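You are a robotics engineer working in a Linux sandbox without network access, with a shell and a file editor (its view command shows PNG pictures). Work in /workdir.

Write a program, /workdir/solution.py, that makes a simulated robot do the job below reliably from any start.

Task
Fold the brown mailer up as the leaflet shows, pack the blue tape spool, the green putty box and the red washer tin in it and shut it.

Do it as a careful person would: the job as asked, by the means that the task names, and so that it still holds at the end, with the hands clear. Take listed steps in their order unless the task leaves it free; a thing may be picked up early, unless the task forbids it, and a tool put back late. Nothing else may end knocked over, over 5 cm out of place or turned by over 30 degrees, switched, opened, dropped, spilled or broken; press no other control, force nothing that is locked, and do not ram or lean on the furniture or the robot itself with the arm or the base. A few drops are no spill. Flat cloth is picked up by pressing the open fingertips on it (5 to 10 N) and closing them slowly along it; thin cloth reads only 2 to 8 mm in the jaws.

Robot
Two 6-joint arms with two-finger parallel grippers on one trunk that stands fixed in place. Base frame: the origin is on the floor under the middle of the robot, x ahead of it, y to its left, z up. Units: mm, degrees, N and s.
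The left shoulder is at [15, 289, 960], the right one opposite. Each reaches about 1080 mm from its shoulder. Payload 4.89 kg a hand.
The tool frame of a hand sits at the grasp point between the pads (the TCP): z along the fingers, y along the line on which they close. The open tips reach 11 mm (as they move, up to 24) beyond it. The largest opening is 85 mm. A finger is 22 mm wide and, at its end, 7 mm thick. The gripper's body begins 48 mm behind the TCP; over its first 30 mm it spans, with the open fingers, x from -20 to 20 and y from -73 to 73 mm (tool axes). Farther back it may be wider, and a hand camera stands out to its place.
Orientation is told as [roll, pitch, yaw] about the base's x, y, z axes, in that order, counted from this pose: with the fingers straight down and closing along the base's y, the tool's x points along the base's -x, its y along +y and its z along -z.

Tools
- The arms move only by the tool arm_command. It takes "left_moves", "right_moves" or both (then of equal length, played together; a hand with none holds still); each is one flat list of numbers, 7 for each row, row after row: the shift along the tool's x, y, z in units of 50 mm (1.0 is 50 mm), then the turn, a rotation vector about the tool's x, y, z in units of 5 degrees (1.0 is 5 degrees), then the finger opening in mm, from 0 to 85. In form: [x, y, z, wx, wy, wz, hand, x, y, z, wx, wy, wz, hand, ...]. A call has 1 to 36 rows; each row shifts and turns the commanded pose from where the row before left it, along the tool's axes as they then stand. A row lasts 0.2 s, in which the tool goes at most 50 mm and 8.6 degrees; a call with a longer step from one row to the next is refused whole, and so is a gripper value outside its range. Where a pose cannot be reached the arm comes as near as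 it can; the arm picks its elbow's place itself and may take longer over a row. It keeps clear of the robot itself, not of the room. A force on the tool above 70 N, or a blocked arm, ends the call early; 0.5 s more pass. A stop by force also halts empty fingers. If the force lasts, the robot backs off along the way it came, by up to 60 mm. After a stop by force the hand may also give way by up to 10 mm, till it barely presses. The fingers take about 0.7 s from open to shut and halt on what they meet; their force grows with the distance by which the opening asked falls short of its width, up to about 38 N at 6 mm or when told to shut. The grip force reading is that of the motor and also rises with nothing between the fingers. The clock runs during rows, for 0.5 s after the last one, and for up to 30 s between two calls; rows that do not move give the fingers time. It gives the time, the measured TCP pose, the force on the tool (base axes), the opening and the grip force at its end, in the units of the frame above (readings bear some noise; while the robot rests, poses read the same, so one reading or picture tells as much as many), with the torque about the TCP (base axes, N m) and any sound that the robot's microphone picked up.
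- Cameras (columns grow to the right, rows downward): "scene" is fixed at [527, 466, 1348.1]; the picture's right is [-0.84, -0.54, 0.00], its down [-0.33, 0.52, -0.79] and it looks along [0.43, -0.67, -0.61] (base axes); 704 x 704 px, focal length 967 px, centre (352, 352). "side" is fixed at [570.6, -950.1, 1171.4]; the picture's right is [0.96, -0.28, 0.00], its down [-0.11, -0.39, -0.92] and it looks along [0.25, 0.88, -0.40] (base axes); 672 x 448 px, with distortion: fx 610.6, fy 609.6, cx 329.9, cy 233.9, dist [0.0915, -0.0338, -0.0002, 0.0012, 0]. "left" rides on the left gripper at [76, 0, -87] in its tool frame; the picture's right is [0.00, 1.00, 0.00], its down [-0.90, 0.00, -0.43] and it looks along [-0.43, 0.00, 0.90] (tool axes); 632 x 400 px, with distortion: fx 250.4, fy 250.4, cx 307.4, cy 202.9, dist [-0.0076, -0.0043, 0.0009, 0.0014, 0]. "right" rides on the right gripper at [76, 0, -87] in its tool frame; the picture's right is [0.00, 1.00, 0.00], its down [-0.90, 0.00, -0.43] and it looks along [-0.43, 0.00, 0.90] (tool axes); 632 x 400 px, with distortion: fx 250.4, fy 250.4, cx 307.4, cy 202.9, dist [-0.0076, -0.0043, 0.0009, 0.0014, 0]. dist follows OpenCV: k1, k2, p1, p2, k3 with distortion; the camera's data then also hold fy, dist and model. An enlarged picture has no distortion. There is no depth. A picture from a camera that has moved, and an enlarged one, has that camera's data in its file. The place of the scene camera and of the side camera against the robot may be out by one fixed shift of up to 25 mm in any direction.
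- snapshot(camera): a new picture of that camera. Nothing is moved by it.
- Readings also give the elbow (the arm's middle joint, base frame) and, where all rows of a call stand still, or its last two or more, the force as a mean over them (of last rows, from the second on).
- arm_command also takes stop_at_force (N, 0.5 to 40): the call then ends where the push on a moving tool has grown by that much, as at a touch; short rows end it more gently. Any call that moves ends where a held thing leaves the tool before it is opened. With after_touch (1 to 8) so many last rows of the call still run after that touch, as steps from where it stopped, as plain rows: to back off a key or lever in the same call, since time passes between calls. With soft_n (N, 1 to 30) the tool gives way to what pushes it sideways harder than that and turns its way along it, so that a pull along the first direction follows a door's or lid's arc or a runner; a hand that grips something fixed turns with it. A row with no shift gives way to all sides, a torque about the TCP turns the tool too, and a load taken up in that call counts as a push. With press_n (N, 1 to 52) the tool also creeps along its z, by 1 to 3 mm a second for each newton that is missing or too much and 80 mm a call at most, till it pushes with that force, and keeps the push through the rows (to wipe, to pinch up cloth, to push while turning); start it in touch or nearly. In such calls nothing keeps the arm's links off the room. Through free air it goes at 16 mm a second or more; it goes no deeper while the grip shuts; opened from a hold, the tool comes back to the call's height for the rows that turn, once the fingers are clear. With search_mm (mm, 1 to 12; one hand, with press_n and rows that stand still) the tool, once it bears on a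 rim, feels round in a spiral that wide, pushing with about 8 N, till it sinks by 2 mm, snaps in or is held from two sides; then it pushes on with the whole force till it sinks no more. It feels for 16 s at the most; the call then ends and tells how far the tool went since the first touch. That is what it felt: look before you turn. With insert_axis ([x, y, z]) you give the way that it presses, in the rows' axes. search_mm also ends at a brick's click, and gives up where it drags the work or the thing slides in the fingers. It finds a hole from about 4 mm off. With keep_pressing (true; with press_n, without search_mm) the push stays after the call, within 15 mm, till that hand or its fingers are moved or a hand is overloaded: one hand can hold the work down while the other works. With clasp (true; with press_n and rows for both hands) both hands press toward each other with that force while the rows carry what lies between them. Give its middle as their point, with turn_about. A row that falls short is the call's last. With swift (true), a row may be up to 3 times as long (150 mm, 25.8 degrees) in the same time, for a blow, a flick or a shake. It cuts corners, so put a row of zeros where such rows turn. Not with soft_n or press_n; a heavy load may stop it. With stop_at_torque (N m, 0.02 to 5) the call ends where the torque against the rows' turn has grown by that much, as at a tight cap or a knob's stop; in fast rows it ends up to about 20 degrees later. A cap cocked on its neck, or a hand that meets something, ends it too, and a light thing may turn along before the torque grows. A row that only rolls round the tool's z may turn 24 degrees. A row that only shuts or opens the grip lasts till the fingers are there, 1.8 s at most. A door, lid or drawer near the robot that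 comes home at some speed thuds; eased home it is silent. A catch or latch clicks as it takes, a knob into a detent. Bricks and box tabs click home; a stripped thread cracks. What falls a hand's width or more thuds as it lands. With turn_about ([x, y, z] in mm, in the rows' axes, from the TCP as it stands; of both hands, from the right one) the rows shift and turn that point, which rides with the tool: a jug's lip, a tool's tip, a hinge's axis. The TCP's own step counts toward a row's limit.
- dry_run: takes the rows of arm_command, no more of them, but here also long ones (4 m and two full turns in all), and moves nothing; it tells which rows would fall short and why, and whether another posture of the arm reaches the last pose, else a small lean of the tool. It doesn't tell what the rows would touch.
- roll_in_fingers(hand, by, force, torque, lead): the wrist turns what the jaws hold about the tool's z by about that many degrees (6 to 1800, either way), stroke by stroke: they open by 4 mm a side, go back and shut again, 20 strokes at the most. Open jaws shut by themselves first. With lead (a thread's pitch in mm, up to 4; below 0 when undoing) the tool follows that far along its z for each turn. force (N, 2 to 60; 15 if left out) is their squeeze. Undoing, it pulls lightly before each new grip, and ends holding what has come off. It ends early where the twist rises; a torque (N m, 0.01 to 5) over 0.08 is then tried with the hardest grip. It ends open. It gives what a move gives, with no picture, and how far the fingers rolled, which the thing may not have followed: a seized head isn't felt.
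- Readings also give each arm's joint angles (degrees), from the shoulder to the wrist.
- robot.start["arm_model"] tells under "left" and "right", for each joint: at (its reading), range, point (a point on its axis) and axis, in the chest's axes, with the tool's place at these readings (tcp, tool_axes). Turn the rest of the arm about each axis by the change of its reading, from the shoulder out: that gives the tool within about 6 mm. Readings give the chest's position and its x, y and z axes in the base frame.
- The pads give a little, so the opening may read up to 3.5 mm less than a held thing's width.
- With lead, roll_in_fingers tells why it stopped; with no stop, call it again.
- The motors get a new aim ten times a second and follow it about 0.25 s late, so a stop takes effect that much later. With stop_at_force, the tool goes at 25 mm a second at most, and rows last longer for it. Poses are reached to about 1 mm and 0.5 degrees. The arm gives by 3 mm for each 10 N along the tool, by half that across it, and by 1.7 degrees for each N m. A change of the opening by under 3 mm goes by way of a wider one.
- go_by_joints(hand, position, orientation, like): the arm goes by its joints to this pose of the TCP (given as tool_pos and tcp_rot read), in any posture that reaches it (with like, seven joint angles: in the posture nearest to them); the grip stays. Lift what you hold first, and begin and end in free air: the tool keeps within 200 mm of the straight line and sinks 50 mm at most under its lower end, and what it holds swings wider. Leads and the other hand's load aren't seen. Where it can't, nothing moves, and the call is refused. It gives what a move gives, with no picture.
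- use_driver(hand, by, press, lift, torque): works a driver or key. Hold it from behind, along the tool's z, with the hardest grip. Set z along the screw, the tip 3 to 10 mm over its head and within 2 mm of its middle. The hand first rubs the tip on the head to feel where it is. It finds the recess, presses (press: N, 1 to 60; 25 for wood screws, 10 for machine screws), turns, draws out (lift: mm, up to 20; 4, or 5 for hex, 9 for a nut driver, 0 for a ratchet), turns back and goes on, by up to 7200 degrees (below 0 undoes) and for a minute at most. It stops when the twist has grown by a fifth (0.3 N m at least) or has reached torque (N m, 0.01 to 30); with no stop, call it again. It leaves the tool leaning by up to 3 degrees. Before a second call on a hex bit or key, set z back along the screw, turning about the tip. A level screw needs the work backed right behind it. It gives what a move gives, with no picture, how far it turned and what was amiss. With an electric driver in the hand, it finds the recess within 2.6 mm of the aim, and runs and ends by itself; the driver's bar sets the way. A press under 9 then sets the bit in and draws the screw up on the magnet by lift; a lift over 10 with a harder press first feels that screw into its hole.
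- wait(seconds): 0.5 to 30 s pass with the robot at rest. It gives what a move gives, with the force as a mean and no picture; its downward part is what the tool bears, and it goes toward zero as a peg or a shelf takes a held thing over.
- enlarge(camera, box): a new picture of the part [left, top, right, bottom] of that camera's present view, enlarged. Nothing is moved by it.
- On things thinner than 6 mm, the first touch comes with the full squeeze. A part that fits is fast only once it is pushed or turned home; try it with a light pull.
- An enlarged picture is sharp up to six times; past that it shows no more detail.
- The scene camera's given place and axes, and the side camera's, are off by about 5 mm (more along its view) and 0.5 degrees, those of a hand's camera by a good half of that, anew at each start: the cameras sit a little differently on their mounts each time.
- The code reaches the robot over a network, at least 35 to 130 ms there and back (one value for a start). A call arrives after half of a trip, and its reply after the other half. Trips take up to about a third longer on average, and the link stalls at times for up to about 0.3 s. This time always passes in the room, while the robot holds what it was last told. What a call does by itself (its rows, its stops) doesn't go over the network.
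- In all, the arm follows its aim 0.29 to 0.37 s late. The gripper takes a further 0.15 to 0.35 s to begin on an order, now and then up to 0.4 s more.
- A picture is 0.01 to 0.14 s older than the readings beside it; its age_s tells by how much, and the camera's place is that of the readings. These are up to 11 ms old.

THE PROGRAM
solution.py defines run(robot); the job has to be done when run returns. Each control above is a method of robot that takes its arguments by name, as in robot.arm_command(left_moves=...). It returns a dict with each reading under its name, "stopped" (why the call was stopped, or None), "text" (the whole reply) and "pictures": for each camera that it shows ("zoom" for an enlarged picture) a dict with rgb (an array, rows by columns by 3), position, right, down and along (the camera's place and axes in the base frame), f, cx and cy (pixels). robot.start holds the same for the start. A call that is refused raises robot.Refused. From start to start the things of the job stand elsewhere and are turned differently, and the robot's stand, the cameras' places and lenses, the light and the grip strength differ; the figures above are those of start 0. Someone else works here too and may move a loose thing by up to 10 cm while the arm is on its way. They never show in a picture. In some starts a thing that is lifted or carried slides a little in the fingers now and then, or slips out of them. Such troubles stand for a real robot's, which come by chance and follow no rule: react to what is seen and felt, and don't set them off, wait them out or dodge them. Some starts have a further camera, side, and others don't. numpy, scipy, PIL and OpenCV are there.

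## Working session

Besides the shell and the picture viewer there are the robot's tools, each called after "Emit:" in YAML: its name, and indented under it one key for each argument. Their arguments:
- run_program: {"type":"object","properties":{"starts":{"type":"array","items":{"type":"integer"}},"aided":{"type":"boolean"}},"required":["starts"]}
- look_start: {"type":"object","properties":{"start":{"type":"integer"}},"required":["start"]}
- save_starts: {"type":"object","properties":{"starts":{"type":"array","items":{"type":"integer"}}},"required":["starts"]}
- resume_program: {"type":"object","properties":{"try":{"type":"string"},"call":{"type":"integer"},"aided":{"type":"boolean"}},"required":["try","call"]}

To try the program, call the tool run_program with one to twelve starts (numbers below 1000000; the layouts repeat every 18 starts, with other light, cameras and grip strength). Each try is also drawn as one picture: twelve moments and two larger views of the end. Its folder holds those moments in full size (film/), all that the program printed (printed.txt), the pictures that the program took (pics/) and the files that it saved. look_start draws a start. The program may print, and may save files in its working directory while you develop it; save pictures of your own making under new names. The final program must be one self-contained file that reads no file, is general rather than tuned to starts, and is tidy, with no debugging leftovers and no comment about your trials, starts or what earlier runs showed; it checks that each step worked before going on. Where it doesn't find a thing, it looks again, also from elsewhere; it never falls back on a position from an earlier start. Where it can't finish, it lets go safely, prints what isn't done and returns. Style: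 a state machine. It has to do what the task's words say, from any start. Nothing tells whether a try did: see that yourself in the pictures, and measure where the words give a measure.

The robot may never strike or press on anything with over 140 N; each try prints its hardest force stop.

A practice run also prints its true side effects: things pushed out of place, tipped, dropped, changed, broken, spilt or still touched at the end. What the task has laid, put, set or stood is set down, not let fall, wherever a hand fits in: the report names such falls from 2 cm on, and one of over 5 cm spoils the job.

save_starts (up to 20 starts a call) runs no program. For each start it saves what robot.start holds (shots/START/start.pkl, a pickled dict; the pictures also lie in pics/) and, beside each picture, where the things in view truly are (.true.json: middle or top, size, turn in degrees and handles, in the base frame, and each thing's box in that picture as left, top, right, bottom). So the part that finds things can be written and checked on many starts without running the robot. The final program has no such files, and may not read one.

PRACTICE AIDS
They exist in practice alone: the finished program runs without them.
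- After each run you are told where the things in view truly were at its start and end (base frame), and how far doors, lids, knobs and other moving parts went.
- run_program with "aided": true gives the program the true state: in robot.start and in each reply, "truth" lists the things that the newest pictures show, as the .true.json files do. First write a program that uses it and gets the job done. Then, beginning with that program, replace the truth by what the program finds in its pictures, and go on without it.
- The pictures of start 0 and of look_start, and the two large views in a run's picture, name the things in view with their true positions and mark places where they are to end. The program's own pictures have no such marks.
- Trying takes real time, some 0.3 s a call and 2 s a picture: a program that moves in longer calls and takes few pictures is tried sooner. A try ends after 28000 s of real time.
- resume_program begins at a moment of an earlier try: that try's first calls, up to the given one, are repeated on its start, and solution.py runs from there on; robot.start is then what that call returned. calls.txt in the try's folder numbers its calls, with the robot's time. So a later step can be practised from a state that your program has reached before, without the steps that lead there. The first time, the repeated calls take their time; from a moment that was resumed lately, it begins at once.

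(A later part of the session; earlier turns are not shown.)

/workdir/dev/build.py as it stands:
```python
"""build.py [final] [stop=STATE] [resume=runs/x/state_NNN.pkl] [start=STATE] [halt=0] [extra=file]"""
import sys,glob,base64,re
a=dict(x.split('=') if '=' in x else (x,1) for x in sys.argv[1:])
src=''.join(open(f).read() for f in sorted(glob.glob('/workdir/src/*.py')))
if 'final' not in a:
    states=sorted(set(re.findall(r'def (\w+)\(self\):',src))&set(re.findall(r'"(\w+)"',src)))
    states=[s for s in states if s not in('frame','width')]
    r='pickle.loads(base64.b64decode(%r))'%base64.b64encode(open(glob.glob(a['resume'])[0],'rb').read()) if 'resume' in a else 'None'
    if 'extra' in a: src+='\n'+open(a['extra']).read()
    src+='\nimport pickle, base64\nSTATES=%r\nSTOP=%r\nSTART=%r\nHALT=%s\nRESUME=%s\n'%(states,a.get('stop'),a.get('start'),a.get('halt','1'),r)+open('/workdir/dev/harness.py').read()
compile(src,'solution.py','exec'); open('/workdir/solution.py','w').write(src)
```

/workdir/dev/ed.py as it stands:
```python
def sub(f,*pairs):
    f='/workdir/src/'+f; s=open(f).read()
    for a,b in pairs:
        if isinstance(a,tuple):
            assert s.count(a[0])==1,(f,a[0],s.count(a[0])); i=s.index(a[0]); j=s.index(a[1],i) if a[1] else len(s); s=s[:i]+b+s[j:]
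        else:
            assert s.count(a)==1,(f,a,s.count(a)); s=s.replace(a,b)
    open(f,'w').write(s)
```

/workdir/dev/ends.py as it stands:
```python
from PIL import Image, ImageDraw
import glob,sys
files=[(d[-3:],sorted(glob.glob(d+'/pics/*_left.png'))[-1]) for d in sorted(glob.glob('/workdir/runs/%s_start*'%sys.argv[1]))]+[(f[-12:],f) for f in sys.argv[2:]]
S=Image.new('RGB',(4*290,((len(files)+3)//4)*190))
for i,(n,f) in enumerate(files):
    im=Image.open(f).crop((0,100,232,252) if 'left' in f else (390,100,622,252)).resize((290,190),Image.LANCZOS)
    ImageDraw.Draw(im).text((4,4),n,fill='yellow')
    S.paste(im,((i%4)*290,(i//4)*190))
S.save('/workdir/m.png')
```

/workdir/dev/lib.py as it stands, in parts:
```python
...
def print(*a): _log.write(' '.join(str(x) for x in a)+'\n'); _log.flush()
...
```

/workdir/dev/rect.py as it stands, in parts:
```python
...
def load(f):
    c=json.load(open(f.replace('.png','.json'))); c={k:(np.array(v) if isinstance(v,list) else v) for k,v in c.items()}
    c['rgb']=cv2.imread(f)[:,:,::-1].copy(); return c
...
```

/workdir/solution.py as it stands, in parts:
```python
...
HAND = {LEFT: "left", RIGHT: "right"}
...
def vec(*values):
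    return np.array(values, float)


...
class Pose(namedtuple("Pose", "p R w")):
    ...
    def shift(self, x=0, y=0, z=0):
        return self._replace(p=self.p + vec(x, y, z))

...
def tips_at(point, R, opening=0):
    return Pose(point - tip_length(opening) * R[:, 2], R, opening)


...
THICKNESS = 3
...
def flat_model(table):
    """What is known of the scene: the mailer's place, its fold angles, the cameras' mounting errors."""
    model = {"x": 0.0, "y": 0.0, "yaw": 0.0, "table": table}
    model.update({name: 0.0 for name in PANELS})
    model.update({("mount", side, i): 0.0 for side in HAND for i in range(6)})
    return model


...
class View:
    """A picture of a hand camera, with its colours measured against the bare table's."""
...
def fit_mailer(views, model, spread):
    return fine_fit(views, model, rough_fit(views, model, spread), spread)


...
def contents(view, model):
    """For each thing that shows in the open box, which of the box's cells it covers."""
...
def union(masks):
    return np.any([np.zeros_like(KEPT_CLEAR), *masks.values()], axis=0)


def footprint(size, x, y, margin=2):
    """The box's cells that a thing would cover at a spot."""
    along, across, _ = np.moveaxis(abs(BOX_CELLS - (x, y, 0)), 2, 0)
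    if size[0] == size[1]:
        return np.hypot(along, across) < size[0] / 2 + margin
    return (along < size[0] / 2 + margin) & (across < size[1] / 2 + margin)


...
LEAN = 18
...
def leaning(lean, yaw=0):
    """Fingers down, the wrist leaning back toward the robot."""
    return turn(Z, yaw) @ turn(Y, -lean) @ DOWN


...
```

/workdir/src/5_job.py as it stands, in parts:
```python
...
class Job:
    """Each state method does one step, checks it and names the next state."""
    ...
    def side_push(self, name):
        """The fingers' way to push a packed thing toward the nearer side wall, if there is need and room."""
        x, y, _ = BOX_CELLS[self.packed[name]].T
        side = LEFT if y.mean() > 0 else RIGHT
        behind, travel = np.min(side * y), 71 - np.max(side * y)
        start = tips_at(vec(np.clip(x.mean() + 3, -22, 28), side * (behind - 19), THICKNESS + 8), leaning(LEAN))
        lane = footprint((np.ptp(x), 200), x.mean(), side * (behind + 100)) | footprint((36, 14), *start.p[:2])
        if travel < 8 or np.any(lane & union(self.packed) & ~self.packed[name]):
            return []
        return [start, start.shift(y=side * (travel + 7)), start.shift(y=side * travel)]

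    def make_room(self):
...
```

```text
truly, parts that move: brown mailer right front ear turns from 90 (shut) to 0 (open) degrees: -0 at the start, -0 to 149 on the way, 89.4 at the end; brown mailer right wall top turns from 90 (shut) to 0 (open) degrees: 0 at the start, -0.2 to 99 on the way, 84.3 at the end; brown mailer right inner wall turns from 90 (shut) to 0 (open) degrees: 0 at the start, 0 to 108.9 on the way, 94.9 at the end; brown mailer right outer wall turns from 90 (shut) to 0 (open) degrees: -0 at the start, -0 to 90.4 on the way, 89.5 at the end; brown mailer front wall turns from 90 (shut) to 0 (open) degrees: -0 at the start, -0.1 to 89.6 on the way, 83.4 at the end; brown mailer left inner wall turns from 90 (shut) to 0 (open) degrees: 0 at the start, 0 to 99.6 on the way, 92.7 at the end; brown mailer left wall top turns from 90 (shut) to 0 (open) degrees: 0 at the start, 0 to 99.1 on the way, 86.6 at the end; brown mailer left front ear turns from 90 (shut) to 0 (open) degrees: -0 at the start, -0 to 145.8 on the way, 89.4 at the end
The mailer is folded, packed and shut.

start 305: the program ran to its end; ended at 625 s after 324 calls; force stops 0; side effects: none; picture: runs/066_start305/film.png
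truly, at the start (base frame, mm): brown mailer middle [692.0, -206.0, 721.0], turned -107.0 degrees; blue tape spool middle [915.0, -11.0, 728.0], turned 25.0 degrees; brown mailer inside top [696.0, -207.0, 723.0], turned -107.0 degrees; green putty box middle [893.0, -397.0, 729.0], turned 154.0 degrees; red washer tin middle [794.0, 152.0, 728.0], turned -27.0 degrees; brown mailer right front ear middle [580.0, -289.0, 721.0], turned to -0.0 degrees (shut 90.0, open 0.0); brown mailer right inner wall middle [636.0, -384.0, 721.0], turned to 0.0 degrees (shut 90.0, open 0.0); brown mailer right wall top middle [646.0, -353.0, 721.0], turned to 0.0 degrees (shut 90.0, open 0.0); brown mailer right outer wall middle [655.0, -322.0, 721.0], turned to -0.0 degrees (shut 90.0, open 0.0); brown mailer right back ear middle [736.0, -338.0, 721.0], turned to 0.0 degrees (shut 90.0, open 0.0); brown mailer front wall middle [613.0, -181.0, 721.0], turned to 0.0 degrees (shut 90.0, open 0.0); brown mailer back wall middle [771.0, -230.0, 721.0], turned to -0.0 degrees (shut 90.0, open 0.0); brown mailer right lid wing middle [819.0, -353.0, 721.0], turned to 0.0 degrees (shut 90.0, open 0.0); brown mailer left front ear middle [648.0, -73.0, 721.0], turned to -0.0 degrees (shut 90.0, open 0.0); yellow screen middle [687.0, 355.0, 741.0], turned -90.0 degrees; brown mailer lid middle [849.0, -255.0, 721.0], turned to -0.0 degrees (shut 90.0, open 0.0)
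truly, at the end (base frame, mm): brown mailer middle [679.0, -166.0, 721.0], turned -90.0 degrees; blue tape spool middle [700.0, -125.0, 731.0], turned 54.0 degrees; brown mailer inside top [683.0, -166.0, 723.0], turned -90.0 degrees; green putty box middle [683.0, -225.0, 732.0], turned -171.0 degrees; red washer tin middle [660.0, -172.0, 731.0], turned -8.0 degrees; brown mailer right wall top middle [678.0, -256.0, 780.0], turned to 83.3 degrees (shut 90.0, open 0.0); brown mailer left wall top middle [679.0, -75.0, 780.0], turned to 87.6 degrees (shut 90.0, open 0.0); brown mailer right outer wall middle [678.0, -259.0, 751.0], turned to 89.5 degrees (shut 90.0, open 0.0); brown mailer right lid wing middle [678.0, -248.0, 757.0], turned to 89.1 degrees (shut 90.0, open 0.0); brown mailer left outer wall middle [679.0, -72.0, 751.0], turned to 89.5 degrees (shut 90.0, open 0.0); brown mailer right front ear middle [645.0, -256.0, 752.0], turned to 89.4 degrees (shut 90.0, open 0.0); brown mailer left lid wing middle [679.0, -83.0, 757.0], turned to 88.9 degrees (shut 90.0, open 0.0); brown mailer right inner wall middle [678.0, -252.0, 752.0], turned to 96.0 degrees (shut 90.0, open 0.0); brown mailer left front ear middle [645.0, -75.0, 752.0], turned to 89.7 degrees (shut 90.0, open 0.0); brown mailer left inner wall middle [679.0, -79.0, 751.0], turned to 91.7 degrees (shut 90.0, open 0.0); brown mailer right back ear middle [708.0, -256.0, 749.0], turned to 89.5 degrees (shut 90.0, open 0.0)
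truly, parts that move: brown mailer right front ear turns from 90 (shut) to 0 (open) degrees: -0 at the start, -0 to 150 on the way, 89.4 at the end; brown mailer right inner wall turns from 90 (shut) to 0 (open) degrees: 0 at the start, 0 to 109.5 on the way, 96 at the end; brown mailer right wall top turns from 90 (shut) to 0 (open) degrees: 0 at the start, -0.2 to 91.2 on the way, 83.3 at the end; brown mailer right outer wall turns from 90 (shut) to 0 (open) degrees: -0 at the start, -0 to 90.4 on the way, 89.5 at the end; brown mailer right back ear turns from 90 (shut) to 0 (open) degrees: 0 at the start, -35.3 to 147.1 on the way, 89.5 at the end; brown mailer front wall turns from 90 (shut) to 0 (open) degrees: 0 at the start, -0.1 to 89.7 on the way, 83.3 at the end; brown mailer back wall turns from 90 (shut) to 0 (open) degrees: -0 at the start, -0.2 to 150.8 on the way, 91.3 at the end; brown mailer right lid wing turns from 90 (shut) to 0 (open) degrees: 0 at the start, 0 to 156.8 on the way, 89.1 at the end
The mailer is folded, packed and shut.

start 306: the program ran to its end; ended at 634 s after 343 calls; force stops 0; side effects: none; picture: runs/066_start306/film.png
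truly, at the start (base frame, mm): brown mailer middle [720.0, -198.0, 721.0], turned -85.0 degrees; blue tape spool middle [920.0, 23.0, 728.0], turned -78.0 degrees; brown mailer inside top [724.0, -198.0, 723.0], turned -85.0 degrees; green putty box middle [873.0, -464.0, 729.0], turned 18.0 degrees; red washer tin middle [1035.0, 33.0, 728.0], turned 89.0 degrees; brown mailer right front ear middle [648.0, -319.0, 721.0], turned to -0.0 degrees (shut 90.0, open 0.0); brown mailer right inner wall middle [736.0, -384.0, 721.0], turned to 0.0 degrees (shut 90.0, open 0.0); brown mailer right wall top middle [733.0, -353.0, 721.0], turned to 0.0 degrees (shut 90.0, open 0.0); brown mailer right outer wall middle [731.0, -320.0, 721.0], turned to -0.0 degrees (shut 90.0, open 0.0); brown mailer left inner wall middle [704.0, -13.0, 721.0], turned to 0.0 degrees (shut 90.0, open 0.0); brown mailer front wall middle [638.0, -206.0, 721.0], turned to -0.0 degrees (shut 90.0, open 0.0); brown mailer left front ear middle [629.0, -92.0, 721.0], turned to -0.0 degrees (shut 90.0, open 0.0); brown mailer left wall top middle [707.0, -44.0, 721.0], turned to 0.0 degrees (shut 90.0, open 0.0); brown mailer left outer wall middle [709.0, -76.0, 721.0], turned to -0.0 degrees (shut 90.0, open 0.0); brown mailer right back ear middle [811.0, -305.0, 721.0], turned to 0.0 degrees (shut 90.0, open 0.0); brown mailer back wall middle [803.0, -191.0, 721.0], turned to -0.0 degrees (shut 90.0, open 0.0)
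truly, at the end (base frame, mm): brown mailer middle [678.0, -170.0, 721.0], turned -91.0 degrees; blue tape spool middle [705.0, -130.0, 731.0], turned -52.0 degrees; brown mailer inside top [682.0, -171.0, 723.0], turned -91.0 degrees; green putty box middle [683.0, -230.0, 732.0], turned 1.0 degrees; red washer tin middle [658.0, -173.0, 731.0], turned 111.0 degrees; brown mailer right wall top middle [677.0, -261.0, 780.0], turned to 88.5 degrees (shut 90.0, open 0.0); brown mailer left wall top middle [680.0, -80.0, 780.0], turned to 87.5 degrees (shut 90.0, open 0.0); brown mailer right outer wall middle [677.0, -264.0, 751.0], turned to 89.5 degrees (shut 90.0, open 0.0); brown mailer right lid wing middle [677.0, -252.0, 758.0], turned to 92.0 degrees (shut 90.0, open 0.0); brown mailer right front ear middle [643.0, -260.0, 752.0], turned to 89.6 degrees (shut 90.0, open 0.0); brown mailer right inner wall middle [677.0, -257.0, 751.0], turned to 90.8 degrees (shut 90.0, open 0.0); brown mailer left outer wall middle [680.0, -77.0, 751.0], turned to 89.5 degrees (shut 90.0, open 0.0); brown mailer left lid wing middle [680.0, -89.0, 758.0], turned to 90.2 degrees (shut 90.0, open 0.0); brown mailer left front ear middle [647.0, -80.0, 752.0], turned to 89.4 degrees (shut 90.0, open 0.0); brown mailer right back ear middle [706.0, -261.0, 749.0], turned to 89.5 degrees (shut 90.0, open 0.0); brown mailer left inner wall middle [680.0, -84.0, 751.0], turned to 91.8 degrees (shut 90.0, open 0.0)
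truly, parts that move: brown mailer right front ear turns from 90 (shut) to 0 (open) degrees: -0 at the start, -0 to 154.2 on the way, 89.6 at the end; brown mailer right inner wall turns from 90 (shut) to 0 (open) degrees: 0 at the start, 0 to 103.9 on the way, 90.8 at the end; brown mailer right wall top turns from 90 (shut) to 0 (open) degrees: 0 at the start, -0.1 to 92.1 on the way, 88.5 at the end; brown mailer right outer wall turns from 90 (shut) to 0 (open) degrees: -0 at the start, -0 to 90.4 on the way, 89.5 at the end; brown mailer left inner wall turns from 90 (shut) to 0 (open) degrees: 0 at the start, 0 to 109 on the way, 91.8 at the end; brown mailer front wall turns from 90 (shut) to 0 (open) degrees: -0 at the start, -0 to 89.6 on the way, 83.6 at the end; brown mailer left front ear turns from 90 (shut) to 0 (open) degrees: -0 at the start, -0 to 157.4 on the way, 89.4 at the end; brown mailer left wall top turns from 90 (shut) to 0 (open) degrees: 0 at the start, -0.2 to 99.2 on the way, 87.5 at the end
The mailer is folded, packed and shut.

start 307: the program ran to its end; ended at 676 s after 357 calls; force stops 0; side effects: none; picture: runs/066_start307/film.png
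truly, at the start (base frame, mm): brown mailer middle [715.0, -235.0, 721.0], turned -87.0 degrees; blue tape spool middle [997.0, -26.0, 728.0], turned 142.0 degrees; brown mailer inside top [719.0, -234.0, 723.0], turned -87.0 degrees; green putty box middle [946.0, -470.0, 729.0], turned -3.0 degrees; red washer tin middle [876.0, 115.0, 728.0], turned 68.0 degrees; brown mailer left inner wall middle [707.0, -48.0, 721.0], turned to 0.0 degrees (shut 90.0, open 0.0); brown mailer right inner wall middle [724.0, -421.0, 721.0], turned to 0.0 degrees (shut 90.0, open 0.0); yellow screen middle [787.0, 305.0, 741.0], turned -90.0 degrees; brown mailer right wall top middle [722.0, -389.0, 721.0], turned to 0.0 degrees (shut 90.0, open 0.0); brown mailer right front ear middle [639.0, -352.0, 721.0], turned to -0.0 degrees (shut 90.0, open 0.0); brown mailer left wall top middle [708.0, -80.0, 721.0], turned to 0.0 degrees (shut 90.0, open 0.0); brown mailer right outer wall middle [721.0, -357.0, 721.0], turned to -0.0 degrees (shut 90.0, open 0.0); brown mailer left front ear middle [629.0, -125.0, 721.0], turned to -0.0 degrees (shut 90.0, open 0.0); brown mailer left outer wall middle [710.0, -112.0, 721.0], turned to -0.0 degrees (shut 90.0, open 0.0); yellow screen middle [845.0, 305.0, 741.0], turned -90.0 degrees; brown mailer right back ear middle [802.0, -344.0, 721.0], turned to 0.0 degrees (shut 90.0, open 0.0)
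truly, at the end (base frame, mm): brown mailer middle [694.0, -166.0, 721.0], turned -91.0 degrees; blue tape spool middle [717.0, -122.0, 731.0], turned -178.0 degrees; brown mailer inside top [698.0, -166.0, 723.0], turned -91.0 degrees; green putty box middle [691.0, -223.0, 732.0], turned 2.0 degrees; red washer tin middle [688.0, -168.0, 731.0], turned 87.0 degrees; brown mailer right wall top middle [692.0, -257.0, 780.0], turned to 83.8 degrees (shut 90.0, open 0.0); brown mailer left wall top middle [695.0, -76.0, 780.0], turned to 87.7 degrees (shut 90.0, open 0.0); brown mailer right outer wall middle [692.0, -260.0, 751.0], turned to 89.5 degrees (shut 90.0, open 0.0); brown mailer right lid wing middle [692.0, -249.0, 756.0], turned to 89.0 degrees (shut 90.0, open 0.0); brown mailer left outer wall middle [695.0, -73.0, 751.0], turned to 89.5 degrees (shut 90.0, open 0.0); brown mailer right front ear middle [658.0, -256.0, 752.0], turned to 89.4 degrees (shut 90.0, open 0.0); brown mailer right inner wall middle [692.0, -253.0, 752.0], turned to 95.4 degrees (shut 90.0, open 0.0); brown mailer left front ear middle [662.0, -76.0, 752.0], turned to 89.5 degrees (shut 90.0, open 0.0); brown mailer left lid wing middle [696.0, -86.0, 756.0], turned to 93.3 degrees (shut 90.0, open 0.0); brown mailer left inner wall middle [695.0, -80.0, 751.0], turned to 91.5 degrees (shut 90.0, open 0.0); brown mailer right back ear middle [721.0, -257.0, 749.0], turned to 89.5 degrees (shut 90.0, open 0.0)
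truly, parts that move: brown mailer left inner wall turns from 90 (shut) to 0 (open) degrees: 0 at the start, 0 to 100.8 on the way, 91.5 at the end; brown mailer right inner wall turns from 90 (shut) to 0 (open) degrees: 0 at the start, 0 to 109.3 on the way, 95.4 at the end; brown mailer right wall top turns from 90 (shut) to 0 (open) degrees: 0 at the start, -0.1 to 91.9 on the way, 83.8 at the end; brown mailer right front ear turns from 90 (shut) to 0 (open) degrees: -0 at the start, -0 to 148.9 on the way, 89.4 at the end; brown mailer left wall top turns from 90 (shut) to 0 (open) degrees: 0 at the start, -0.2 to 99.4 on the way, 87.7 at the end; brown mailer right outer wall turns from 90 (shut) to 0 (open) degrees: -0 at the start, -0 to 90.4 on the way, 89.5 at the end; brown mailer left front ear turns from 90 (shut) to 0 (open) degrees: -0 at the start, -0 to 153.7 on the way, 89.5 at the end; brown mailer left outer wall turns from 90 (shut) to 0 (open) degrees: -0 at the start, -0 to 90.4 on the way, 89.5 at the end
The mailer is folded, packed and shut.

start 308: the program ran to its end; ended at 679 s after 336 calls; force stops 0; side effects: none; picture: runs/066_start308/film.png
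truly, at the start (base frame, mm): brown mailer middle [761.0, -304.0, 721.0], turned -73.0 degrees; blue tape spool middle [881.0, 124.0, 728.0], turned 109.0 degrees; brown mailer inside top [765.0, -303.0, 723.0], turned -73.0 degrees; green putty box middle [912.0, -446.0, 729.0], turned -89.0 degrees; red washer tin middle [869.0, -60.0, 728.0], turned 1.0 degrees; yellow screen middle [737.0, 305.0, 741.0], turned -90.0 degrees; brown mailer left inner wall middle [708.0, -125.0, 721.0], turned to 0.0 degrees (shut 90.0, open 0.0); yellow screen middle [795.0, 305.0, 741.0], turned -90.0 degrees; brown mailer left wall top middle [717.0, -155.0, 721.0], turned to 0.0 degrees (shut 90.0, open 0.0); screen board middle [795.0, 305.0, 729.0], turned -90.0 degrees; brown mailer front wall middle [682.0, -327.0, 721.0], turned to 0.0 degrees (shut 90.0, open 0.0); brown mailer right front ear middle [715.0, -436.0, 721.0], turned to -0.0 degrees (shut 90.0, open 0.0); brown mailer left outer wall middle [726.0, -186.0, 721.0], turned to -0.0 degrees (shut 90.0, open 0.0); yellow screen middle [853.0, 305.0, 741.0], turned -90.0 degrees; brown mailer left front ear middle [650.0, -218.0, 721.0], turned to -0.0 degrees (shut 90.0, open 0.0); brown mailer left back ear middle [807.0, -172.0, 721.0], turned to 0.0 degrees (shut 90.0, open 0.0)
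truly, at the end (base frame, mm): brown mailer middle [673.0, -162.0, 721.0], turned -92.0 degrees; blue tape spool middle [697.0, -119.0, 731.0], turned 116.0 degrees; brown mailer inside top [677.0, -162.0, 723.0], turned -92.0 degrees; green putty box middle [674.0, -222.0, 732.0], turned 3.0 degrees; red washer tin middle [651.0, -167.0, 731.0], turned 60.0 degrees; brown mailer right wall top middle [670.0, -252.0, 780.0], turned to 84.9 degrees (shut 90.0, open 0.0); brown mailer left wall top middle [675.0, -71.0, 780.0], turned to 84.5 degrees (shut 90.0, open 0.0); brown mailer right outer wall middle [670.0, -255.0, 751.0], turned to 89.5 degrees (shut 90.0, open 0.0); brown mailer right lid wing middle [671.0, -243.0, 756.0], turned to 91.8 degrees (shut 90.0, open 0.0); brown mailer left outer wall middle [675.0, -68.0, 751.0], turned to 89.5 degrees (shut 90.0, open 0.0); brown mailer right front ear middle [637.0, -251.0, 752.0], turned to 89.8 degrees (shut 90.0, open 0.0); brown mailer right inner wall middle [670.0, -248.0, 752.0], turned to 94.3 degrees (shut 90.0, open 0.0); brown mailer left lid wing middle [676.0, -80.0, 756.0], turned to 89.8 degrees (shut 90.0, open 0.0); brown mailer left front ear middle [641.0, -71.0, 752.0], turned to 89.7 degrees (shut 90.0, open 0.0); brown mailer left inner wall middle [675.0, -75.0, 752.0], turned to 94.7 degrees (shut 90.0, open 0.0); brown mailer right back ear middle [700.0, -253.0, 749.0], turned to 89.5 degrees (shut 90.0, open 0.0)
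truly, parts that move: brown mailer left inner wall turns from 90 (shut) to 0 (open) degrees: 0 at the start, 0 to 108.7 on the way, 94.7 at the end; brown mailer left wall top turns from 90 (shut) to 0 (open) degrees: 0 at the start, -0.2 to 99.5 on the way, 84.5 at the end; brown mailer front wall turns from 90 (shut) to 0 (open) degrees: 0 at the start, -0.2 to 89.4 on the way, 83.2 at the end; brown mailer right front ear turns from 90 (shut) to 0 (open) degrees: -0 at the start, -0 to 153.2 on the way, 89.8 at the end; brown mailer left outer wall turns from 90 (shut) to 0 (open) degrees: -0 at the start, -0 to 90.4 on the way, 89.5 at the end; brown mailer left front ear turns from 90 (shut) to 0 (open) degrees: -0 at the start, -0 to 153.3 on the way, 89.7 at the end; brown mailer left back ear turns from 90 (shut) to 0 (open) degrees: 0 at the start, -23.2 to 150.8 on the way, 89.5 at the end; brown mailer back wall turns from 90 (shut) to 0 (open) degrees: -0 at the start, -0.6 to 150.8 on the way, 91.3 at the end
The mailer is folded, packed and shut.

start 309: the program ran to its end; ended at 643 s after 325 calls; force stops 0; side effects: none; picture: runs/066_start309/film.png
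truly, at the start (base frame, mm): brown mailer middle [719.0, -122.0, 721.0], turned -104.0 degrees; blue tape spool middle [941.0, 37.0, 728.0], turned 142.0 degrees; brown mailer inside top [723.0, -123.0, 723.0], turned -104.0 degrees; green putty box middle [966.0, -466.0, 729.0], turned 41.0 degrees; red washer tin middle [1007.0, -96.0, 728.0], turned -175.0 degrees; brown mailer left front ear middle [666.0, 7.0, 721.0], turned to -0.0 degrees (shut 90.0, open 0.0); brown mailer right inner wall middle [676.0, -304.0, 721.0], turned to 0.0 degrees (shut 90.0, open 0.0); brown mailer right wall top middle [683.0, -273.0, 721.0], turned to 0.0 degrees (shut 90.0, open 0.0); brown mailer right outer wall middle [691.0, -241.0, 721.0], turned to -0.0 degrees (shut 90.0, open 0.0); brown mailer right front ear middle [613.0, -213.0, 721.0], turned to -0.0 degrees (shut 90.0, open 0.0); brown mailer front wall middle [639.0, -103.0, 721.0], turned to -0.0 degrees (shut 90.0, open 0.0); brown mailer left wall top middle [755.0, 28.0, 721.0], turned to 0.0 degrees (shut 90.0, open 0.0); brown mailer left inner wall middle [763.0, 59.0, 721.0], turned to 0.0 degrees (shut 90.0, open 0.0); brown mailer left outer wall middle [748.0, -3.0, 721.0], turned to -0.0 degrees (shut 90.0, open 0.0); brown mailer right back ear middle [772.0, -252.0, 721.0], turned to 0.0 degrees (shut 90.0, open 0.0); brown mailer right lid wing middle [856.0, -261.0, 721.0], turned to 0.0 degrees (shut 90.0, open 0.0)
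truly, at the end (base frame, mm): brown mailer middle [689.0, -166.0, 721.0], turned -90.0 degrees; blue tape spool middle [714.0, -125.0, 731.0], turned 165.0 degrees; brown mailer inside top [693.0, -166.0, 723.0], turned -90.0 degrees; green putty box middle [693.0, -226.0, 732.0], turned 5.0 degrees; red washer tin middle [670.0, -171.0, 731.0], turned 167.0 degrees; brown mailer right wall top middle [689.0, -256.0, 780.0], turned to 85.9 degrees (shut 90.0, open 0.0); brown mailer left wall top middle [690.0, -76.0, 780.0], turned to 83.5 degrees (shut 90.0, open 0.0); brown mailer right outer wall middle [689.0, -260.0, 751.0], turned to 89.5 degrees (shut 90.0, open 0.0); brown mailer left outer wall middle [690.0, -73.0, 751.0], turned to 89.5 degrees (shut 90.0, open 0.0); brown mailer right lid wing middle [690.0, -248.0, 756.0], turned to 90.4 degrees (shut 90.0, open 0.0); brown mailer left lid wing middle [691.0, -84.0, 756.0], turned to 90.8 degrees (shut 90.0, open 0.0); brown mailer left front ear middle [656.0, -76.0, 752.0], turned to 89.4 degrees (shut 90.0, open 0.0); brown mailer right front ear middle [655.0, -256.0, 752.0], turned to 89.7 degrees (shut 90.0, open 0.0); brown mailer left inner wall middle [690.0, -80.0, 752.0], turned to 95.7 degrees (shut 90.0, open 0.0); brown mailer right inner wall middle [689.0, -253.0, 752.0], turned to 93.4 degrees (shut 90.0, open 0.0); brown mailer right back ear middle [719.0, -256.0, 749.0], turned to 89.5 degrees (shut 90.0, open 0.0)
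truly, parts that move: brown mailer left front ear turns from 90 (shut) to 0 (open) degrees: -0 at the start, -0 to 150.8 on the way, 89.4 at the end; brown mailer right inner wall turns from 90 (shut) to 0 (open) degrees: 0 at the start, 0 to 103.8 on the way, 93.4 at the end; brown mailer right wall top turns from 90 (shut) to 0 (open) degrees: 0 at the start, -0.2 to 92.2 on the way, 85.9 at the end; brown mailer right outer wall turns from 90 (shut) to 0 (open) degrees: -0 at the start, -0 to 90.4 on the way, 89.5 at the end; brown mailer right front ear turns from 90 (shut) to 0 (open) degrees: -0 at the start, -0 to 144.9 on the way, 89.7 at the end; brown mailer front wall turns from 90 (shut) to 0 (open) degrees: -0 at the start, -0.5 to 89.2 on the way, 83.2 at the end; brown mailer left wall top turns from 90 (shut) to 0 (open) degrees: 0 at the start, 0 to 98.8 on the way, 83.5 at the end; brown mailer left inner wall turns from 90 (shut) to 0 (open) degrees: 0 at the start, 0 to 109.7 on the way, 95.7 at the end
The mailer is folded, packed and shut.

start 310: the program ran to its end; ended at 673 s after 362 calls; force stops 0; side effects: none; picture: runs/066_start310/film.png
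truly, at the start (base frame, mm): brown mailer middle [705.0, -67.0, 721.0], turned -86.0 degrees; blue tape spool middle [995.0, 132.0, 728.0], turned -52.0 degrees; brown mailer inside top [709.0, -67.0, 723.0], turned -86.0 degrees; green putty box middle [914.0, -307.0, 729.0], turned 158.0 degrees; red washer tin middle [815.0, 152.0, 728.0], turned -103.0 degrees; brown mailer right front ear middle [632.0, -187.0, 721.0], turned to -0.0 degrees (shut 90.0, open 0.0); brown mailer right inner wall middle [719.0, -253.0, 721.0], turned to 0.0 degrees (shut 90.0, open 0.0); brown mailer right wall top middle [717.0, -222.0, 721.0], turned to 0.0 degrees (shut 90.0, open 0.0); brown mailer right outer wall middle [714.0, -189.0, 721.0], turned to -0.0 degrees (shut 90.0, open 0.0); brown mailer left inner wall middle [690.0, 119.0, 721.0], turned to 0.0 degrees (shut 90.0, open 0.0); brown mailer left wall top middle [693.0, 87.0, 721.0], turned to 0.0 degrees (shut 90.0, open 0.0); brown mailer right back ear middle [795.0, -174.0, 721.0], turned to 0.0 degrees (shut 90.0, open 0.0); brown mailer front wall middle [622.0, -74.0, 721.0], turned to -0.0 degrees (shut 90.0, open 0.0); brown mailer left front ear middle [615.0, 40.0, 721.0], turned to -0.0 degrees (shut 90.0, open 0.0); brown mailer left outer wall middle [695.0, 55.0, 721.0], turned to -0.0 degrees (shut 90.0, open 0.0); brown mailer left back ear middle [777.0, 52.0, 721.0], turned to 0.0 degrees (shut 90.0, open 0.0)
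truly, at the end (base frame, mm): brown mailer middle [684.0, -163.0, 721.0], turned -91.0 degrees; blue tape spool middle [706.0, -119.0, 731.0], turned -31.0 degrees; brown mailer inside top [688.0, -163.0, 723.0], turned -91.0 degrees; green putty box middle [685.0, -225.0, 732.0], turned -178.0 degrees; red washer tin middle [666.0, -168.0, 731.0], turned -83.0 degrees; brown mailer left wall top middle [685.0, -73.0, 780.0], turned to 86.3 degrees (shut 90.0, open 0.0); brown mailer right wall top middle [683.0, -254.0, 779.0], turned to 90.9 degrees (shut 90.0, open 0.0); brown mailer left outer wall middle [685.0, -70.0, 751.0], turned to 89.5 degrees (shut 90.0, open 0.0); brown mailer right outer wall middle [683.0, -257.0, 751.0], turned to 89.5 degrees (shut 90.0, open 0.0); brown mailer left lid wing middle [685.0, -81.0, 756.0], turned to 89.5 degrees (shut 90.0, open 0.0); brown mailer right lid wing middle [683.0, -246.0, 756.0], turned to 89.1 degrees (shut 90.0, open 0.0); brown mailer left front ear middle [651.0, -73.0, 752.0], turned to 89.4 degrees (shut 90.0, open 0.0); brown mailer right front ear middle [649.0, -253.0, 752.0], turned to 89.4 degrees (shut 90.0, open 0.0); brown mailer left inner wall middle [685.0, -77.0, 751.0], turned to 93.0 degrees (shut 90.0, open 0.0); brown mailer right inner wall middle [683.0, -250.0, 751.0], turned to 88.4 degrees (shut 90.0, open 0.0); brown mailer left back ear middle [714.0, -73.0, 749.0], turned to 89.5 degrees (shut 90.0, open 0.0)
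truly, parts that move: brown mailer right front ear turns from 90 (shut) to 0 (open) degrees: -0 at the start, -0 to 155.9 on the way, 89.4 at the end; brown mailer right inner wall turns from 90 (shut) to 0 (open) degrees: 0 at the start, 0 to 99.2 on the way, 88.4 at the end; brown mailer right wall top turns from 90 (shut) to 0 (open) degrees: 0 at the start, -0.2 to 99 on the way, 90.9 at the end; brown mailer right outer wall turns from 90 (shut) to 0 (open) degrees: -0 at the start, -0 to 90.4 on the way, 89.5 at the end; brown mailer left inner wall turns from 90 (shut) to 0 (open) degrees: 0 at the start, 0 to 109.5 on the way, 93 at the end; brown mailer left wall top turns from 90 (shut) to 0 (open) degrees: 0 at the start, -0.2 to 99.1 on the way, 86.3 at the end; brown mailer right back ear turns from 90 (shut) to 0 (open) degrees: 0 at the start, -37.2 to 147.7 on the way, 89.5 at the end; brown mailer front wall turns from 90 (shut) to 0 (open) degrees: -0 at the start, -0.1 to 89.4 on the way, 83.9 at the end
The mailer is folded, packed and shut.

start 311: the program ran to its end; ended at 686 s after 345 calls; force stops 0; side effects: none; picture: runs/066_start311/film.png
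truly, at the start (base frame, mm): brown mailer middle [785.0, -57.0, 721.0], turned -108.0 degrees; blue tape spool middle [835.0, 240.0, 728.0], turned 56.0 degrees; brown mailer inside top [789.0, -58.0, 723.0], turned -108.0 degrees; green putty box middle [862.0, -365.0, 729.0], turned 170.0 degrees; red washer tin middle [960.0, 193.0, 728.0], turned 89.0 degrees; brown mailer right inner wall middle [727.0, -234.0, 721.0], turned to 0.0 degrees (shut 90.0, open 0.0); yellow screen middle [787.0, 405.0, 741.0], turned -90.0 degrees; brown mailer right front ear middle [672.0, -139.0, 721.0], turned to -0.0 degrees (shut 90.0, open 0.0); brown mailer right wall top middle [737.0, -204.0, 721.0], turned to 0.0 degrees (shut 90.0, open 0.0); brown mailer right outer wall middle [747.0, -173.0, 721.0], turned to -0.0 degrees (shut 90.0, open 0.0); yellow screen middle [845.0, 405.0, 741.0], turned -90.0 degrees; screen board middle [845.0, 405.0, 729.0], turned -90.0 degrees; red nozzle middle [730.0, 516.0, 731.0], turned -90.0 degrees; flush cap middle [805.0, 500.0, 733.0], turned -90.0 degrees; yellow screen middle [903.0, 405.0, 741.0], turned -90.0 degrees; brown mailer right back ear middle [827.0, -191.0, 721.0], turned to 0.0 degrees (shut 90.0, open 0.0)
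truly, at the end (base frame, mm): brown mailer middle [682.0, -169.0, 721.0], turned -91.0 degrees; blue tape spool middle [709.0, -125.0, 731.0], turned 70.0 degrees; brown mailer inside top [686.0, -169.0, 723.0], turned -91.0 degrees; green putty box middle [687.0, -226.0, 732.0], turned -178.0 degrees; red washer tin middle [661.0, -170.0, 731.0], turned 102.0 degrees; brown mailer right wall top middle [681.0, -259.0, 780.0], turned to 83.1 degrees (shut 90.0, open 0.0); brown mailer left wall top middle [683.0, -79.0, 780.0], turned to 83.0 degrees (shut 90.0, open 0.0); brown mailer right outer wall middle [681.0, -262.0, 751.0], turned to 89.5 degrees (shut 90.0, open 0.0); brown mailer left outer wall middle [683.0, -75.0, 751.0], turned to 89.5 degrees (shut 90.0, open 0.0); brown mailer right lid wing middle [681.0, -251.0, 757.0], turned to 89.4 degrees (shut 90.0, open 0.0); brown mailer left lid wing middle [683.0, -88.0, 757.0], turned to 93.4 degrees (shut 90.0, open 0.0); brown mailer left front ear middle [649.0, -78.0, 752.0], turned to 89.7 degrees (shut 90.0, open 0.0); brown mailer right front ear middle [647.0, -258.0, 752.0], turned to 89.7 degrees (shut 90.0, open 0.0); brown mailer right inner wall middle [681.0, -255.0, 752.0], turned to 96.1 degrees (shut 90.0, open 0.0); brown mailer left inner wall middle [683.0, -83.0, 752.0], turned to 96.3 degrees (shut 90.0, open 0.0); brown mailer right back ear middle [711.0, -259.0, 749.0], turned to 89.5 degrees (shut 90.0, open 0.0)
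truly, parts that move: brown mailer right inner wall turns from 90 (shut) to 0 (open) degrees: 0 at the start, 0 to 109 on the way, 96.1 at the end; brown mailer right front ear turns from 90 (shut) to 0 (open) degrees: -0 at the start, -0 to 153.7 on the way, 89.7 at the end; brown mailer right wall top turns from 90 (shut) to 0 (open) degrees: 0 at the start, -0.2 to 89.6 on the way, 83.1 at the end; brown mailer right outer wall turns from 90 (shut) to 0 (open) degrees: -0 at the start, -0 to 90.4 on the way, 89.5 at the end; brown mailer right back ear turns from 90 (shut) to 0 (open) degrees: 0 at the start, -32.8 to 150.6 on the way, 89.5 at the end; brown mailer left front ear turns from 90 (shut) to 0 (open) degrees: -0 at the start, -0 to 151.2 on the way, 89.7 at the end; brown mailer left wall top turns from 90 (shut) to 0 (open) degrees: 0 at the start, -0.2 to 99.1 on the way, 83 at the end; brown mailer left inner wall turns from 90 (shut) to 0 (open) degrees: 0 at the start, 0 to 110.3 on the way, 96.3 at the end
The mailer is folded, packed and shut.

start 312: the program ran to its end; ended at 628 s after 319 calls; force stops 0; side effects: none; picture: runs/066_start312/film.png
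truly, at the start (base frame, mm): brown mailer middle [673.0, -175.0, 721.0], turned -91.0 degrees; blue tape spool middle [871.0, 153.0, 728.0], turned -26.0 degrees; brown mailer inside top [677.0, -175.0, 723.0], turned -91.0 degrees; green putty box middle [812.0, -443.0, 729.0], turned 46.0 degrees; red washer tin middle [951.0, 4.0, 728.0], turned -87.0 degrees; brown mailer right front ear middle [589.0, -287.0, 721.0], turned to -0.0 degrees (shut 90.0, open 0.0); brown mailer right wall top middle [670.0, -330.0, 721.0], turned to 0.0 degrees (shut 90.0, open 0.0); brown mailer right inner wall middle [670.0, -361.0, 721.0], turned to 0.0 degrees (shut 90.0, open 0.0); brown mailer right outer wall middle [671.0, -297.0, 721.0], turned to -0.0 degrees (shut 90.0, open 0.0); brown mailer left inner wall middle [676.0, 12.0, 721.0], turned to 0.0 degrees (shut 90.0, open 0.0); brown mailer left front ear middle [593.0, -60.0, 721.0], turned to -0.0 degrees (shut 90.0, open 0.0); brown mailer left wall top middle [675.0, -20.0, 721.0], turned to 0.0 degrees (shut 90.0, open 0.0); brown mailer left outer wall middle [675.0, -52.0, 721.0], turned to -0.0 degrees (shut 90.0, open 0.0); brown mailer front wall middle [590.0, -173.0, 721.0], turned to -0.0 degrees (shut 90.0, open 0.0); brown mailer right back ear middle [752.0, -290.0, 721.0], turned to 0.0 degrees (shut 90.0, open 0.0); yellow screen middle [737.0, 305.0, 741.0], turned -90.0 degrees
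truly, at the end (base frame, mm): brown mailer middle [673.0, -163.0, 721.0], turned -89.0 degrees; blue tape spool middle [698.0, -119.0, 731.0], turned -10.0 degrees; brown mailer inside top [677.0, -163.0, 723.0], turned -89.0 degrees; green putty box middle [679.0, -218.0, 732.0], turned 7.0 degrees; red washer tin middle [667.0, -165.0, 731.0], turned -61.0 degrees; brown mailer right wall top middle [674.0, -253.0, 780.0], turned to 83.5 degrees (shut 90.0, open 0.0); brown mailer left wall top middle [672.0, -73.0, 780.0], turned to 83.3 degrees (shut 90.0, open 0.0); brown mailer right outer wall middle [674.0, -256.0, 751.0], turned to 89.5 degrees (shut 90.0, open 0.0); brown mailer left outer wall middle [672.0, -69.0, 751.0], turned to 89.5 degrees (shut 90.0, open 0.0); brown mailer right lid wing middle [674.0, -245.0, 756.0], turned to 89.2 degrees (shut 90.0, open 0.0); brown mailer right front ear middle [640.0, -253.0, 752.0], turned to 89.8 degrees (shut 90.0, open 0.0); brown mailer right inner wall middle [674.0, -249.0, 752.0], turned to 95.8 degrees (shut 90.0, open 0.0); brown mailer left front ear middle [638.0, -73.0, 752.0], turned to 89.8 degrees (shut 90.0, open 0.0); brown mailer left lid wing middle [672.0, -81.0, 756.0], turned to 90.0 degrees (shut 90.0, open 0.0); brown mailer left inner wall middle [672.0, -76.0, 752.0], turned to 95.9 degrees (shut 90.0, open 0.0); brown mailer right back ear middle [703.0, -253.0, 749.0], turned to 89.5 degrees (shut 90.0, open 0.0)
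truly, parts that move: brown mailer right front ear turns from 90 (shut) to 0 (open) degrees: -0 at the start, -0 to 157.7 on the way, 89.8 at the end; brown mailer right wall top turns from 90 (shut) to 0 (open) degrees: 0 at the start, -0.1 to 89.8 on the way, 83.5 at the end; brown mailer right inner wall turns from 90 (shut) to 0 (open) degrees: 0 at the start, 0 to 109.6 on the way, 95.8 at the end; brown mailer right outer wall turns from 90 (shut) to 0 (open) degrees: -0 at the start, -0 to 90.4 on the way, 89.5 at the end; brown mailer left inner wall turns from 90 (shut) to 0 (open) degrees: 0 at the start, 0 to 109.5 on the way, 95.9 at the end; brown mailer left front ear turns from 90 (shut) to 0 (open) degrees: -0 at the start, -0 to 156.2 on the way, 89.8 at the end; brown mailer left wall top turns from 90 (shut) to 0 (open) degrees: 0 at the start, -0.1 to 99.2 on the way, 83.3 at the end; brown mailer left outer wall turns from 90 (shut) to 0 (open) degrees: -0 at the start, -0 to 90.4 on the way, 89.5 at the end
The mailer is folded, packed and shut.

start 313: the program ran to its end; ended at 654 s after 326 calls; force stops 0; side effects: none; picture: runs/066_start313/film.png
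truly, at the start (base frame, mm): brown mailer middle [696.0, -150.0, 721.0], turned -73.0 degrees; blue tape spool middle [861.0, 174.0, 728.0], turned 157.0 degrees; brown mailer inside top [700.0, -149.0, 723.0], turned -73.0 degrees; green putty box middle [844.0, -326.0, 729.0], turned -89.0 degrees; red washer tin middle [917.0, 66.0, 728.0], turned -37.0 degrees; brown mailer right front ear middle [652.0, -283.0, 721.0], turned to -0.0 degrees (shut 90.0, open 0.0); brown mailer right wall top middle [742.0, -298.0, 721.0], turned to 0.0 degrees (shut 90.0, open 0.0); brown mailer right inner wall middle [751.0, -328.0, 721.0], turned to 0.0 degrees (shut 90.0, open 0.0); brown mailer right outer wall middle [732.0, -267.0, 721.0], turned to -0.0 degrees (shut 90.0, open 0.0); brown mailer front wall middle [617.0, -174.0, 721.0], turned to 0.0 degrees (shut 90.0, open 0.0); brown mailer left inner wall middle [640.0, 28.0, 721.0], turned to 0.0 degrees (shut 90.0, open 0.0); brown mailer left wall top middle [650.0, -2.0, 721.0], turned to 0.0 degrees (shut 90.0, open 0.0); brown mailer right back ear middle [807.0, -234.0, 721.0], turned to 0.0 degrees (shut 90.0, open 0.0); brown mailer left outer wall middle [659.0, -33.0, 721.0], turned to -0.0 degrees (shut 90.0, open 0.0); brown mailer left back ear middle [740.0, -17.0, 721.0], turned to 0.0 degrees (shut 90.0, open 0.0); yellow screen middle [737.0, 405.0, 741.0], turned -90.0 degrees
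truly, at the end (base frame, mm): brown mailer middle [684.0, -166.0, 721.0], turned -89.0 degrees; blue tape spool middle [706.0, -123.0, 731.0], turned 168.0 degrees; brown mailer inside top [688.0, -166.0, 723.0], turned -89.0 degrees; green putty box middle [691.0, -226.0, 732.0], turned -176.0 degrees; red washer tin middle [668.0, -169.0, 731.0], turned -13.0 degrees; brown mailer right wall top middle [685.0, -256.0, 780.0], turned to 83.3 degrees (shut 90.0, open 0.0); brown mailer left wall top middle [683.0, -76.0, 780.0], turned to 85.0 degrees (shut 90.0, open 0.0); brown mailer right outer wall middle [685.0, -260.0, 751.0], turned to 89.5 degrees (shut 90.0, open 0.0); brown mailer right lid wing middle [685.0, -248.0, 756.0], turned to 89.6 degrees (shut 90.0, open 0.0); brown mailer right front ear middle [651.0, -257.0, 752.0], turned to 89.7 degrees (shut 90.0, open 0.0); brown mailer right inner wall middle [685.0, -253.0, 752.0], turned to 95.9 degrees (shut 90.0, open 0.0); brown mailer left outer wall middle [683.0, -73.0, 751.0], turned to 89.5 degrees (shut 90.0, open 0.0); brown mailer left front ear middle [649.0, -77.0, 752.0], turned to 89.8 degrees (shut 90.0, open 0.0); brown mailer left lid wing middle [683.0, -86.0, 756.0], turned to 93.9 degrees (shut 90.0, open 0.0); brown mailer right back ear middle [715.0, -256.0, 749.0], turned to 89.5 degrees (shut 90.0, open 0.0); brown mailer left inner wall middle [683.0, -80.0, 752.0], turned to 94.3 degrees (shut 90.0, open 0.0)
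truly, parts that move: brown mailer right front ear turns from 90 (shut) to 0 (open) degrees: -0 at the start, -0 to 156.3 on the way, 89.7 at the end; brown mailer right wall top turns from 90 (shut) to 0 (open) degrees: 0 at the start, -0.2 to 90.7 on the way, 83.3 at the end; brown mailer right inner wall turns from 90 (shut) to 0 (open) degrees: 0 at the start, 0 to 109.7 on the way, 95.9 at the end; brown mailer right outer wall turns from 90 (shut) to 0 (open) degrees: -0 at the start, -0 to 90.4 on the way, 89.5 at the end; brown mailer front wall turns from 90 (shut) to 0 (open) degrees: 0 at the start, -0.4 to 89.2 on the way, 83.1 at the end; brown mailer left inner wall turns from 90 (shut) to 0 (open) degrees: 0 at the start, 0 to 107.2 on the way, 94.3 at the end; brown mailer left wall top turns from 90 (shut) to 0 (open) degrees: 0 at the start, -0.2 to 99.6 on the way, 85 at the end; brown mailer right back ear turns from 90 (shut) to 0 (open) degrees: 0 at the start, -36.1 to 150.5 on the way, 89.5 at the end
The mailer is folded, packed and shut.
```

```bash
cd /workdir; python3 dev/ends.py 066; ls runs/066_start303/pics | grep png | sed -n 32,90p | tr '\n' ' '; python3 - <<'E'
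import glob,json
from PIL import Image,ImageDraw
fs=[]
for f in sorted(glob.glob('/workdir/runs/066_start303/pics/*_right.json')):
    p=json.load(open(f))['position']
    if abs(p[1]+163)<25 and int(f.split('/')[-1][:3])>150: fs.append(f[:-4]+'png')
S=Image.new('RGB',(5*240,((len(fs)+4)//5)*180))
for i,f in enumerate(fs):
    im=Image.open(f).crop((200,80,420,245)).resize((240,180));ImageDraw.Draw(im).text((3,3),f[-13:-10],fill='yellow');S.paste(im,(i%5*240,i//5*180))
S.save('/workdir/m_scene.png')
E
```

```text
193_left.png 194_right.png 196_right.png 199_left.png 200_right.png 203_left.png 212_right.png 223_left.png 224_right.png 226_right.png 235_left.png 236_right.png 238_right.png 241_right.png 242_left.png 245_right.png 254_left.png 265_left.png 266_right.png 268_right.png 271_left.png 272_right.png 275_left.png 283_left.png 284_right.png 286_right.png 289_left.png 290_right.png 312_left.png 320_left.png 321_right.png 324_left.png 334_left.png 335_right.png 338_right.png 341_left.png 342_right.png 345_left.png 353_right.png 364_left.png 365_right.png 367_right.png 370_left.png 371_right.png 381_right.png 382_left.png 392_left.png 393_right.png 395_right.png 428_left.png 429_right.png 
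```

View /workdir/m.png

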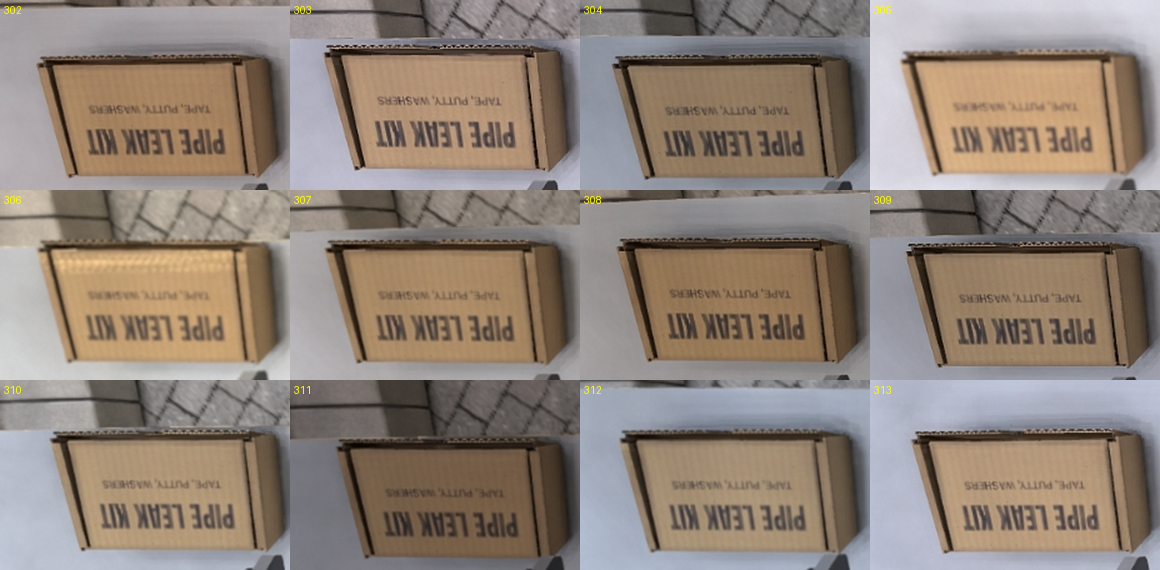

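View /workdir/m_scene.png

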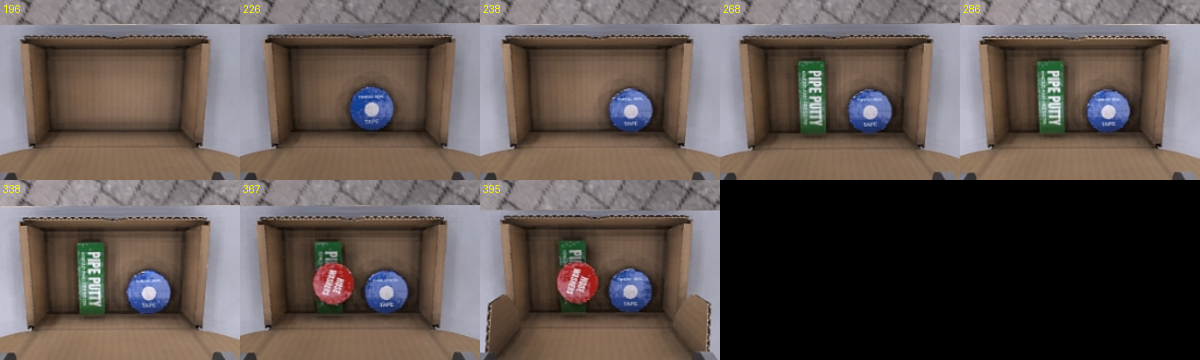

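```bash
cd /workdir; cat > /tmp/e.py <<'E'
from ed import sub
sub('5_job.py',
('''        start = tips_at(vec(np.clip(x.mean() + 3, -22, 28), side * (behind - 19), THICKNESS + 8), leaning(LEAN))
        lane = footprint((np.ptp(x), 200), x.mean(), side * (behind + 100)) | footprint((36, 14), *start.p[:2])
        if travel < 8 or np.any(lane & union(self.packed) & ~self.packed[name]):
            return []
        return [start, start.shift(y=side * (travel + 7)), start.shift(y=side * travel)]
''','''        face = tips_at(vec(np.clip(x.mean() + 3, -22, 28), side * behind, THICKNESS + 8), leaning(LEAN))
        lane = footprint((np.ptp(x), 200), x.mean(), side * (behind + 100))
        others = union(self.packed) & ~self.packed[name]
        for gap in (19, 16, 13):
            way = [face.shift(y=side * distance) for distance in (-gap, travel - 12, travel - gap)]
            if travel >= 8 and not others[lane | footprint((36, 14), *way[0].p[:2])].any():
                return way
        return []
'''))
E
cd dev; PYTHONPATH=.:$PYTHONPATH python3 /tmp/e.py; cd ..; awk 'length>120' src/*.py; python3 dev/build.py final; cp solution.py dev/final_067.py
cat > /tmp/t.py <<'E'
import sys,json,glob,importlib.util,numpy as np
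from PIL import Image
for name in ('066','067'):
    sp=importlib.util.spec_from_file_location('s','/workdir/dev/final_%s.py'%name);S=importlib.util.module_from_spec(sp);sp.loader.exec_module(S)
    m=S.flat_model(719.8);m.update(x=696,y=-164,yaw=0,front=86,back=87)
    m.update({(n,s):90 for s in (1,-1) for n in ("outer","rim","inner","front ear","back ear")})
    def V(n,side,white=None):
        f='/workdir/runs/066_start303/pics/%s_%s'%(n,S.HAND[side]);p=json.load(open(f+'.json'));p['rgb']=np.array(Image.open(f+'.png').convert('RGB'));return S.View(p,side,m,white)
    wl,wr=V('002',1).white,V('003',-1).white
    m,q=S.fit_mailer([V('265',1,wl),V('266',-1,wr)],m,{'x':8,'y':8,'yaw':2,'lid':2})
    J=S.Job.__new__(S.Job);J.packed=S.contents(V('268',-1,wr),m)
    print(name,round(q,2),{k[:4]:[p.p.round().tolist() for p in J.side_push(k)] for k in J.packed})
E
python3 /tmp/t.py
```

```text
066 0.68 {'blue': [], 'gree': []}
067 0.68 {'blue': [], 'gree': [[2.0, 5.0, 34.0], [2.0, -26.0, 34.0], [2.0, -22.0, 34.0]]}
```

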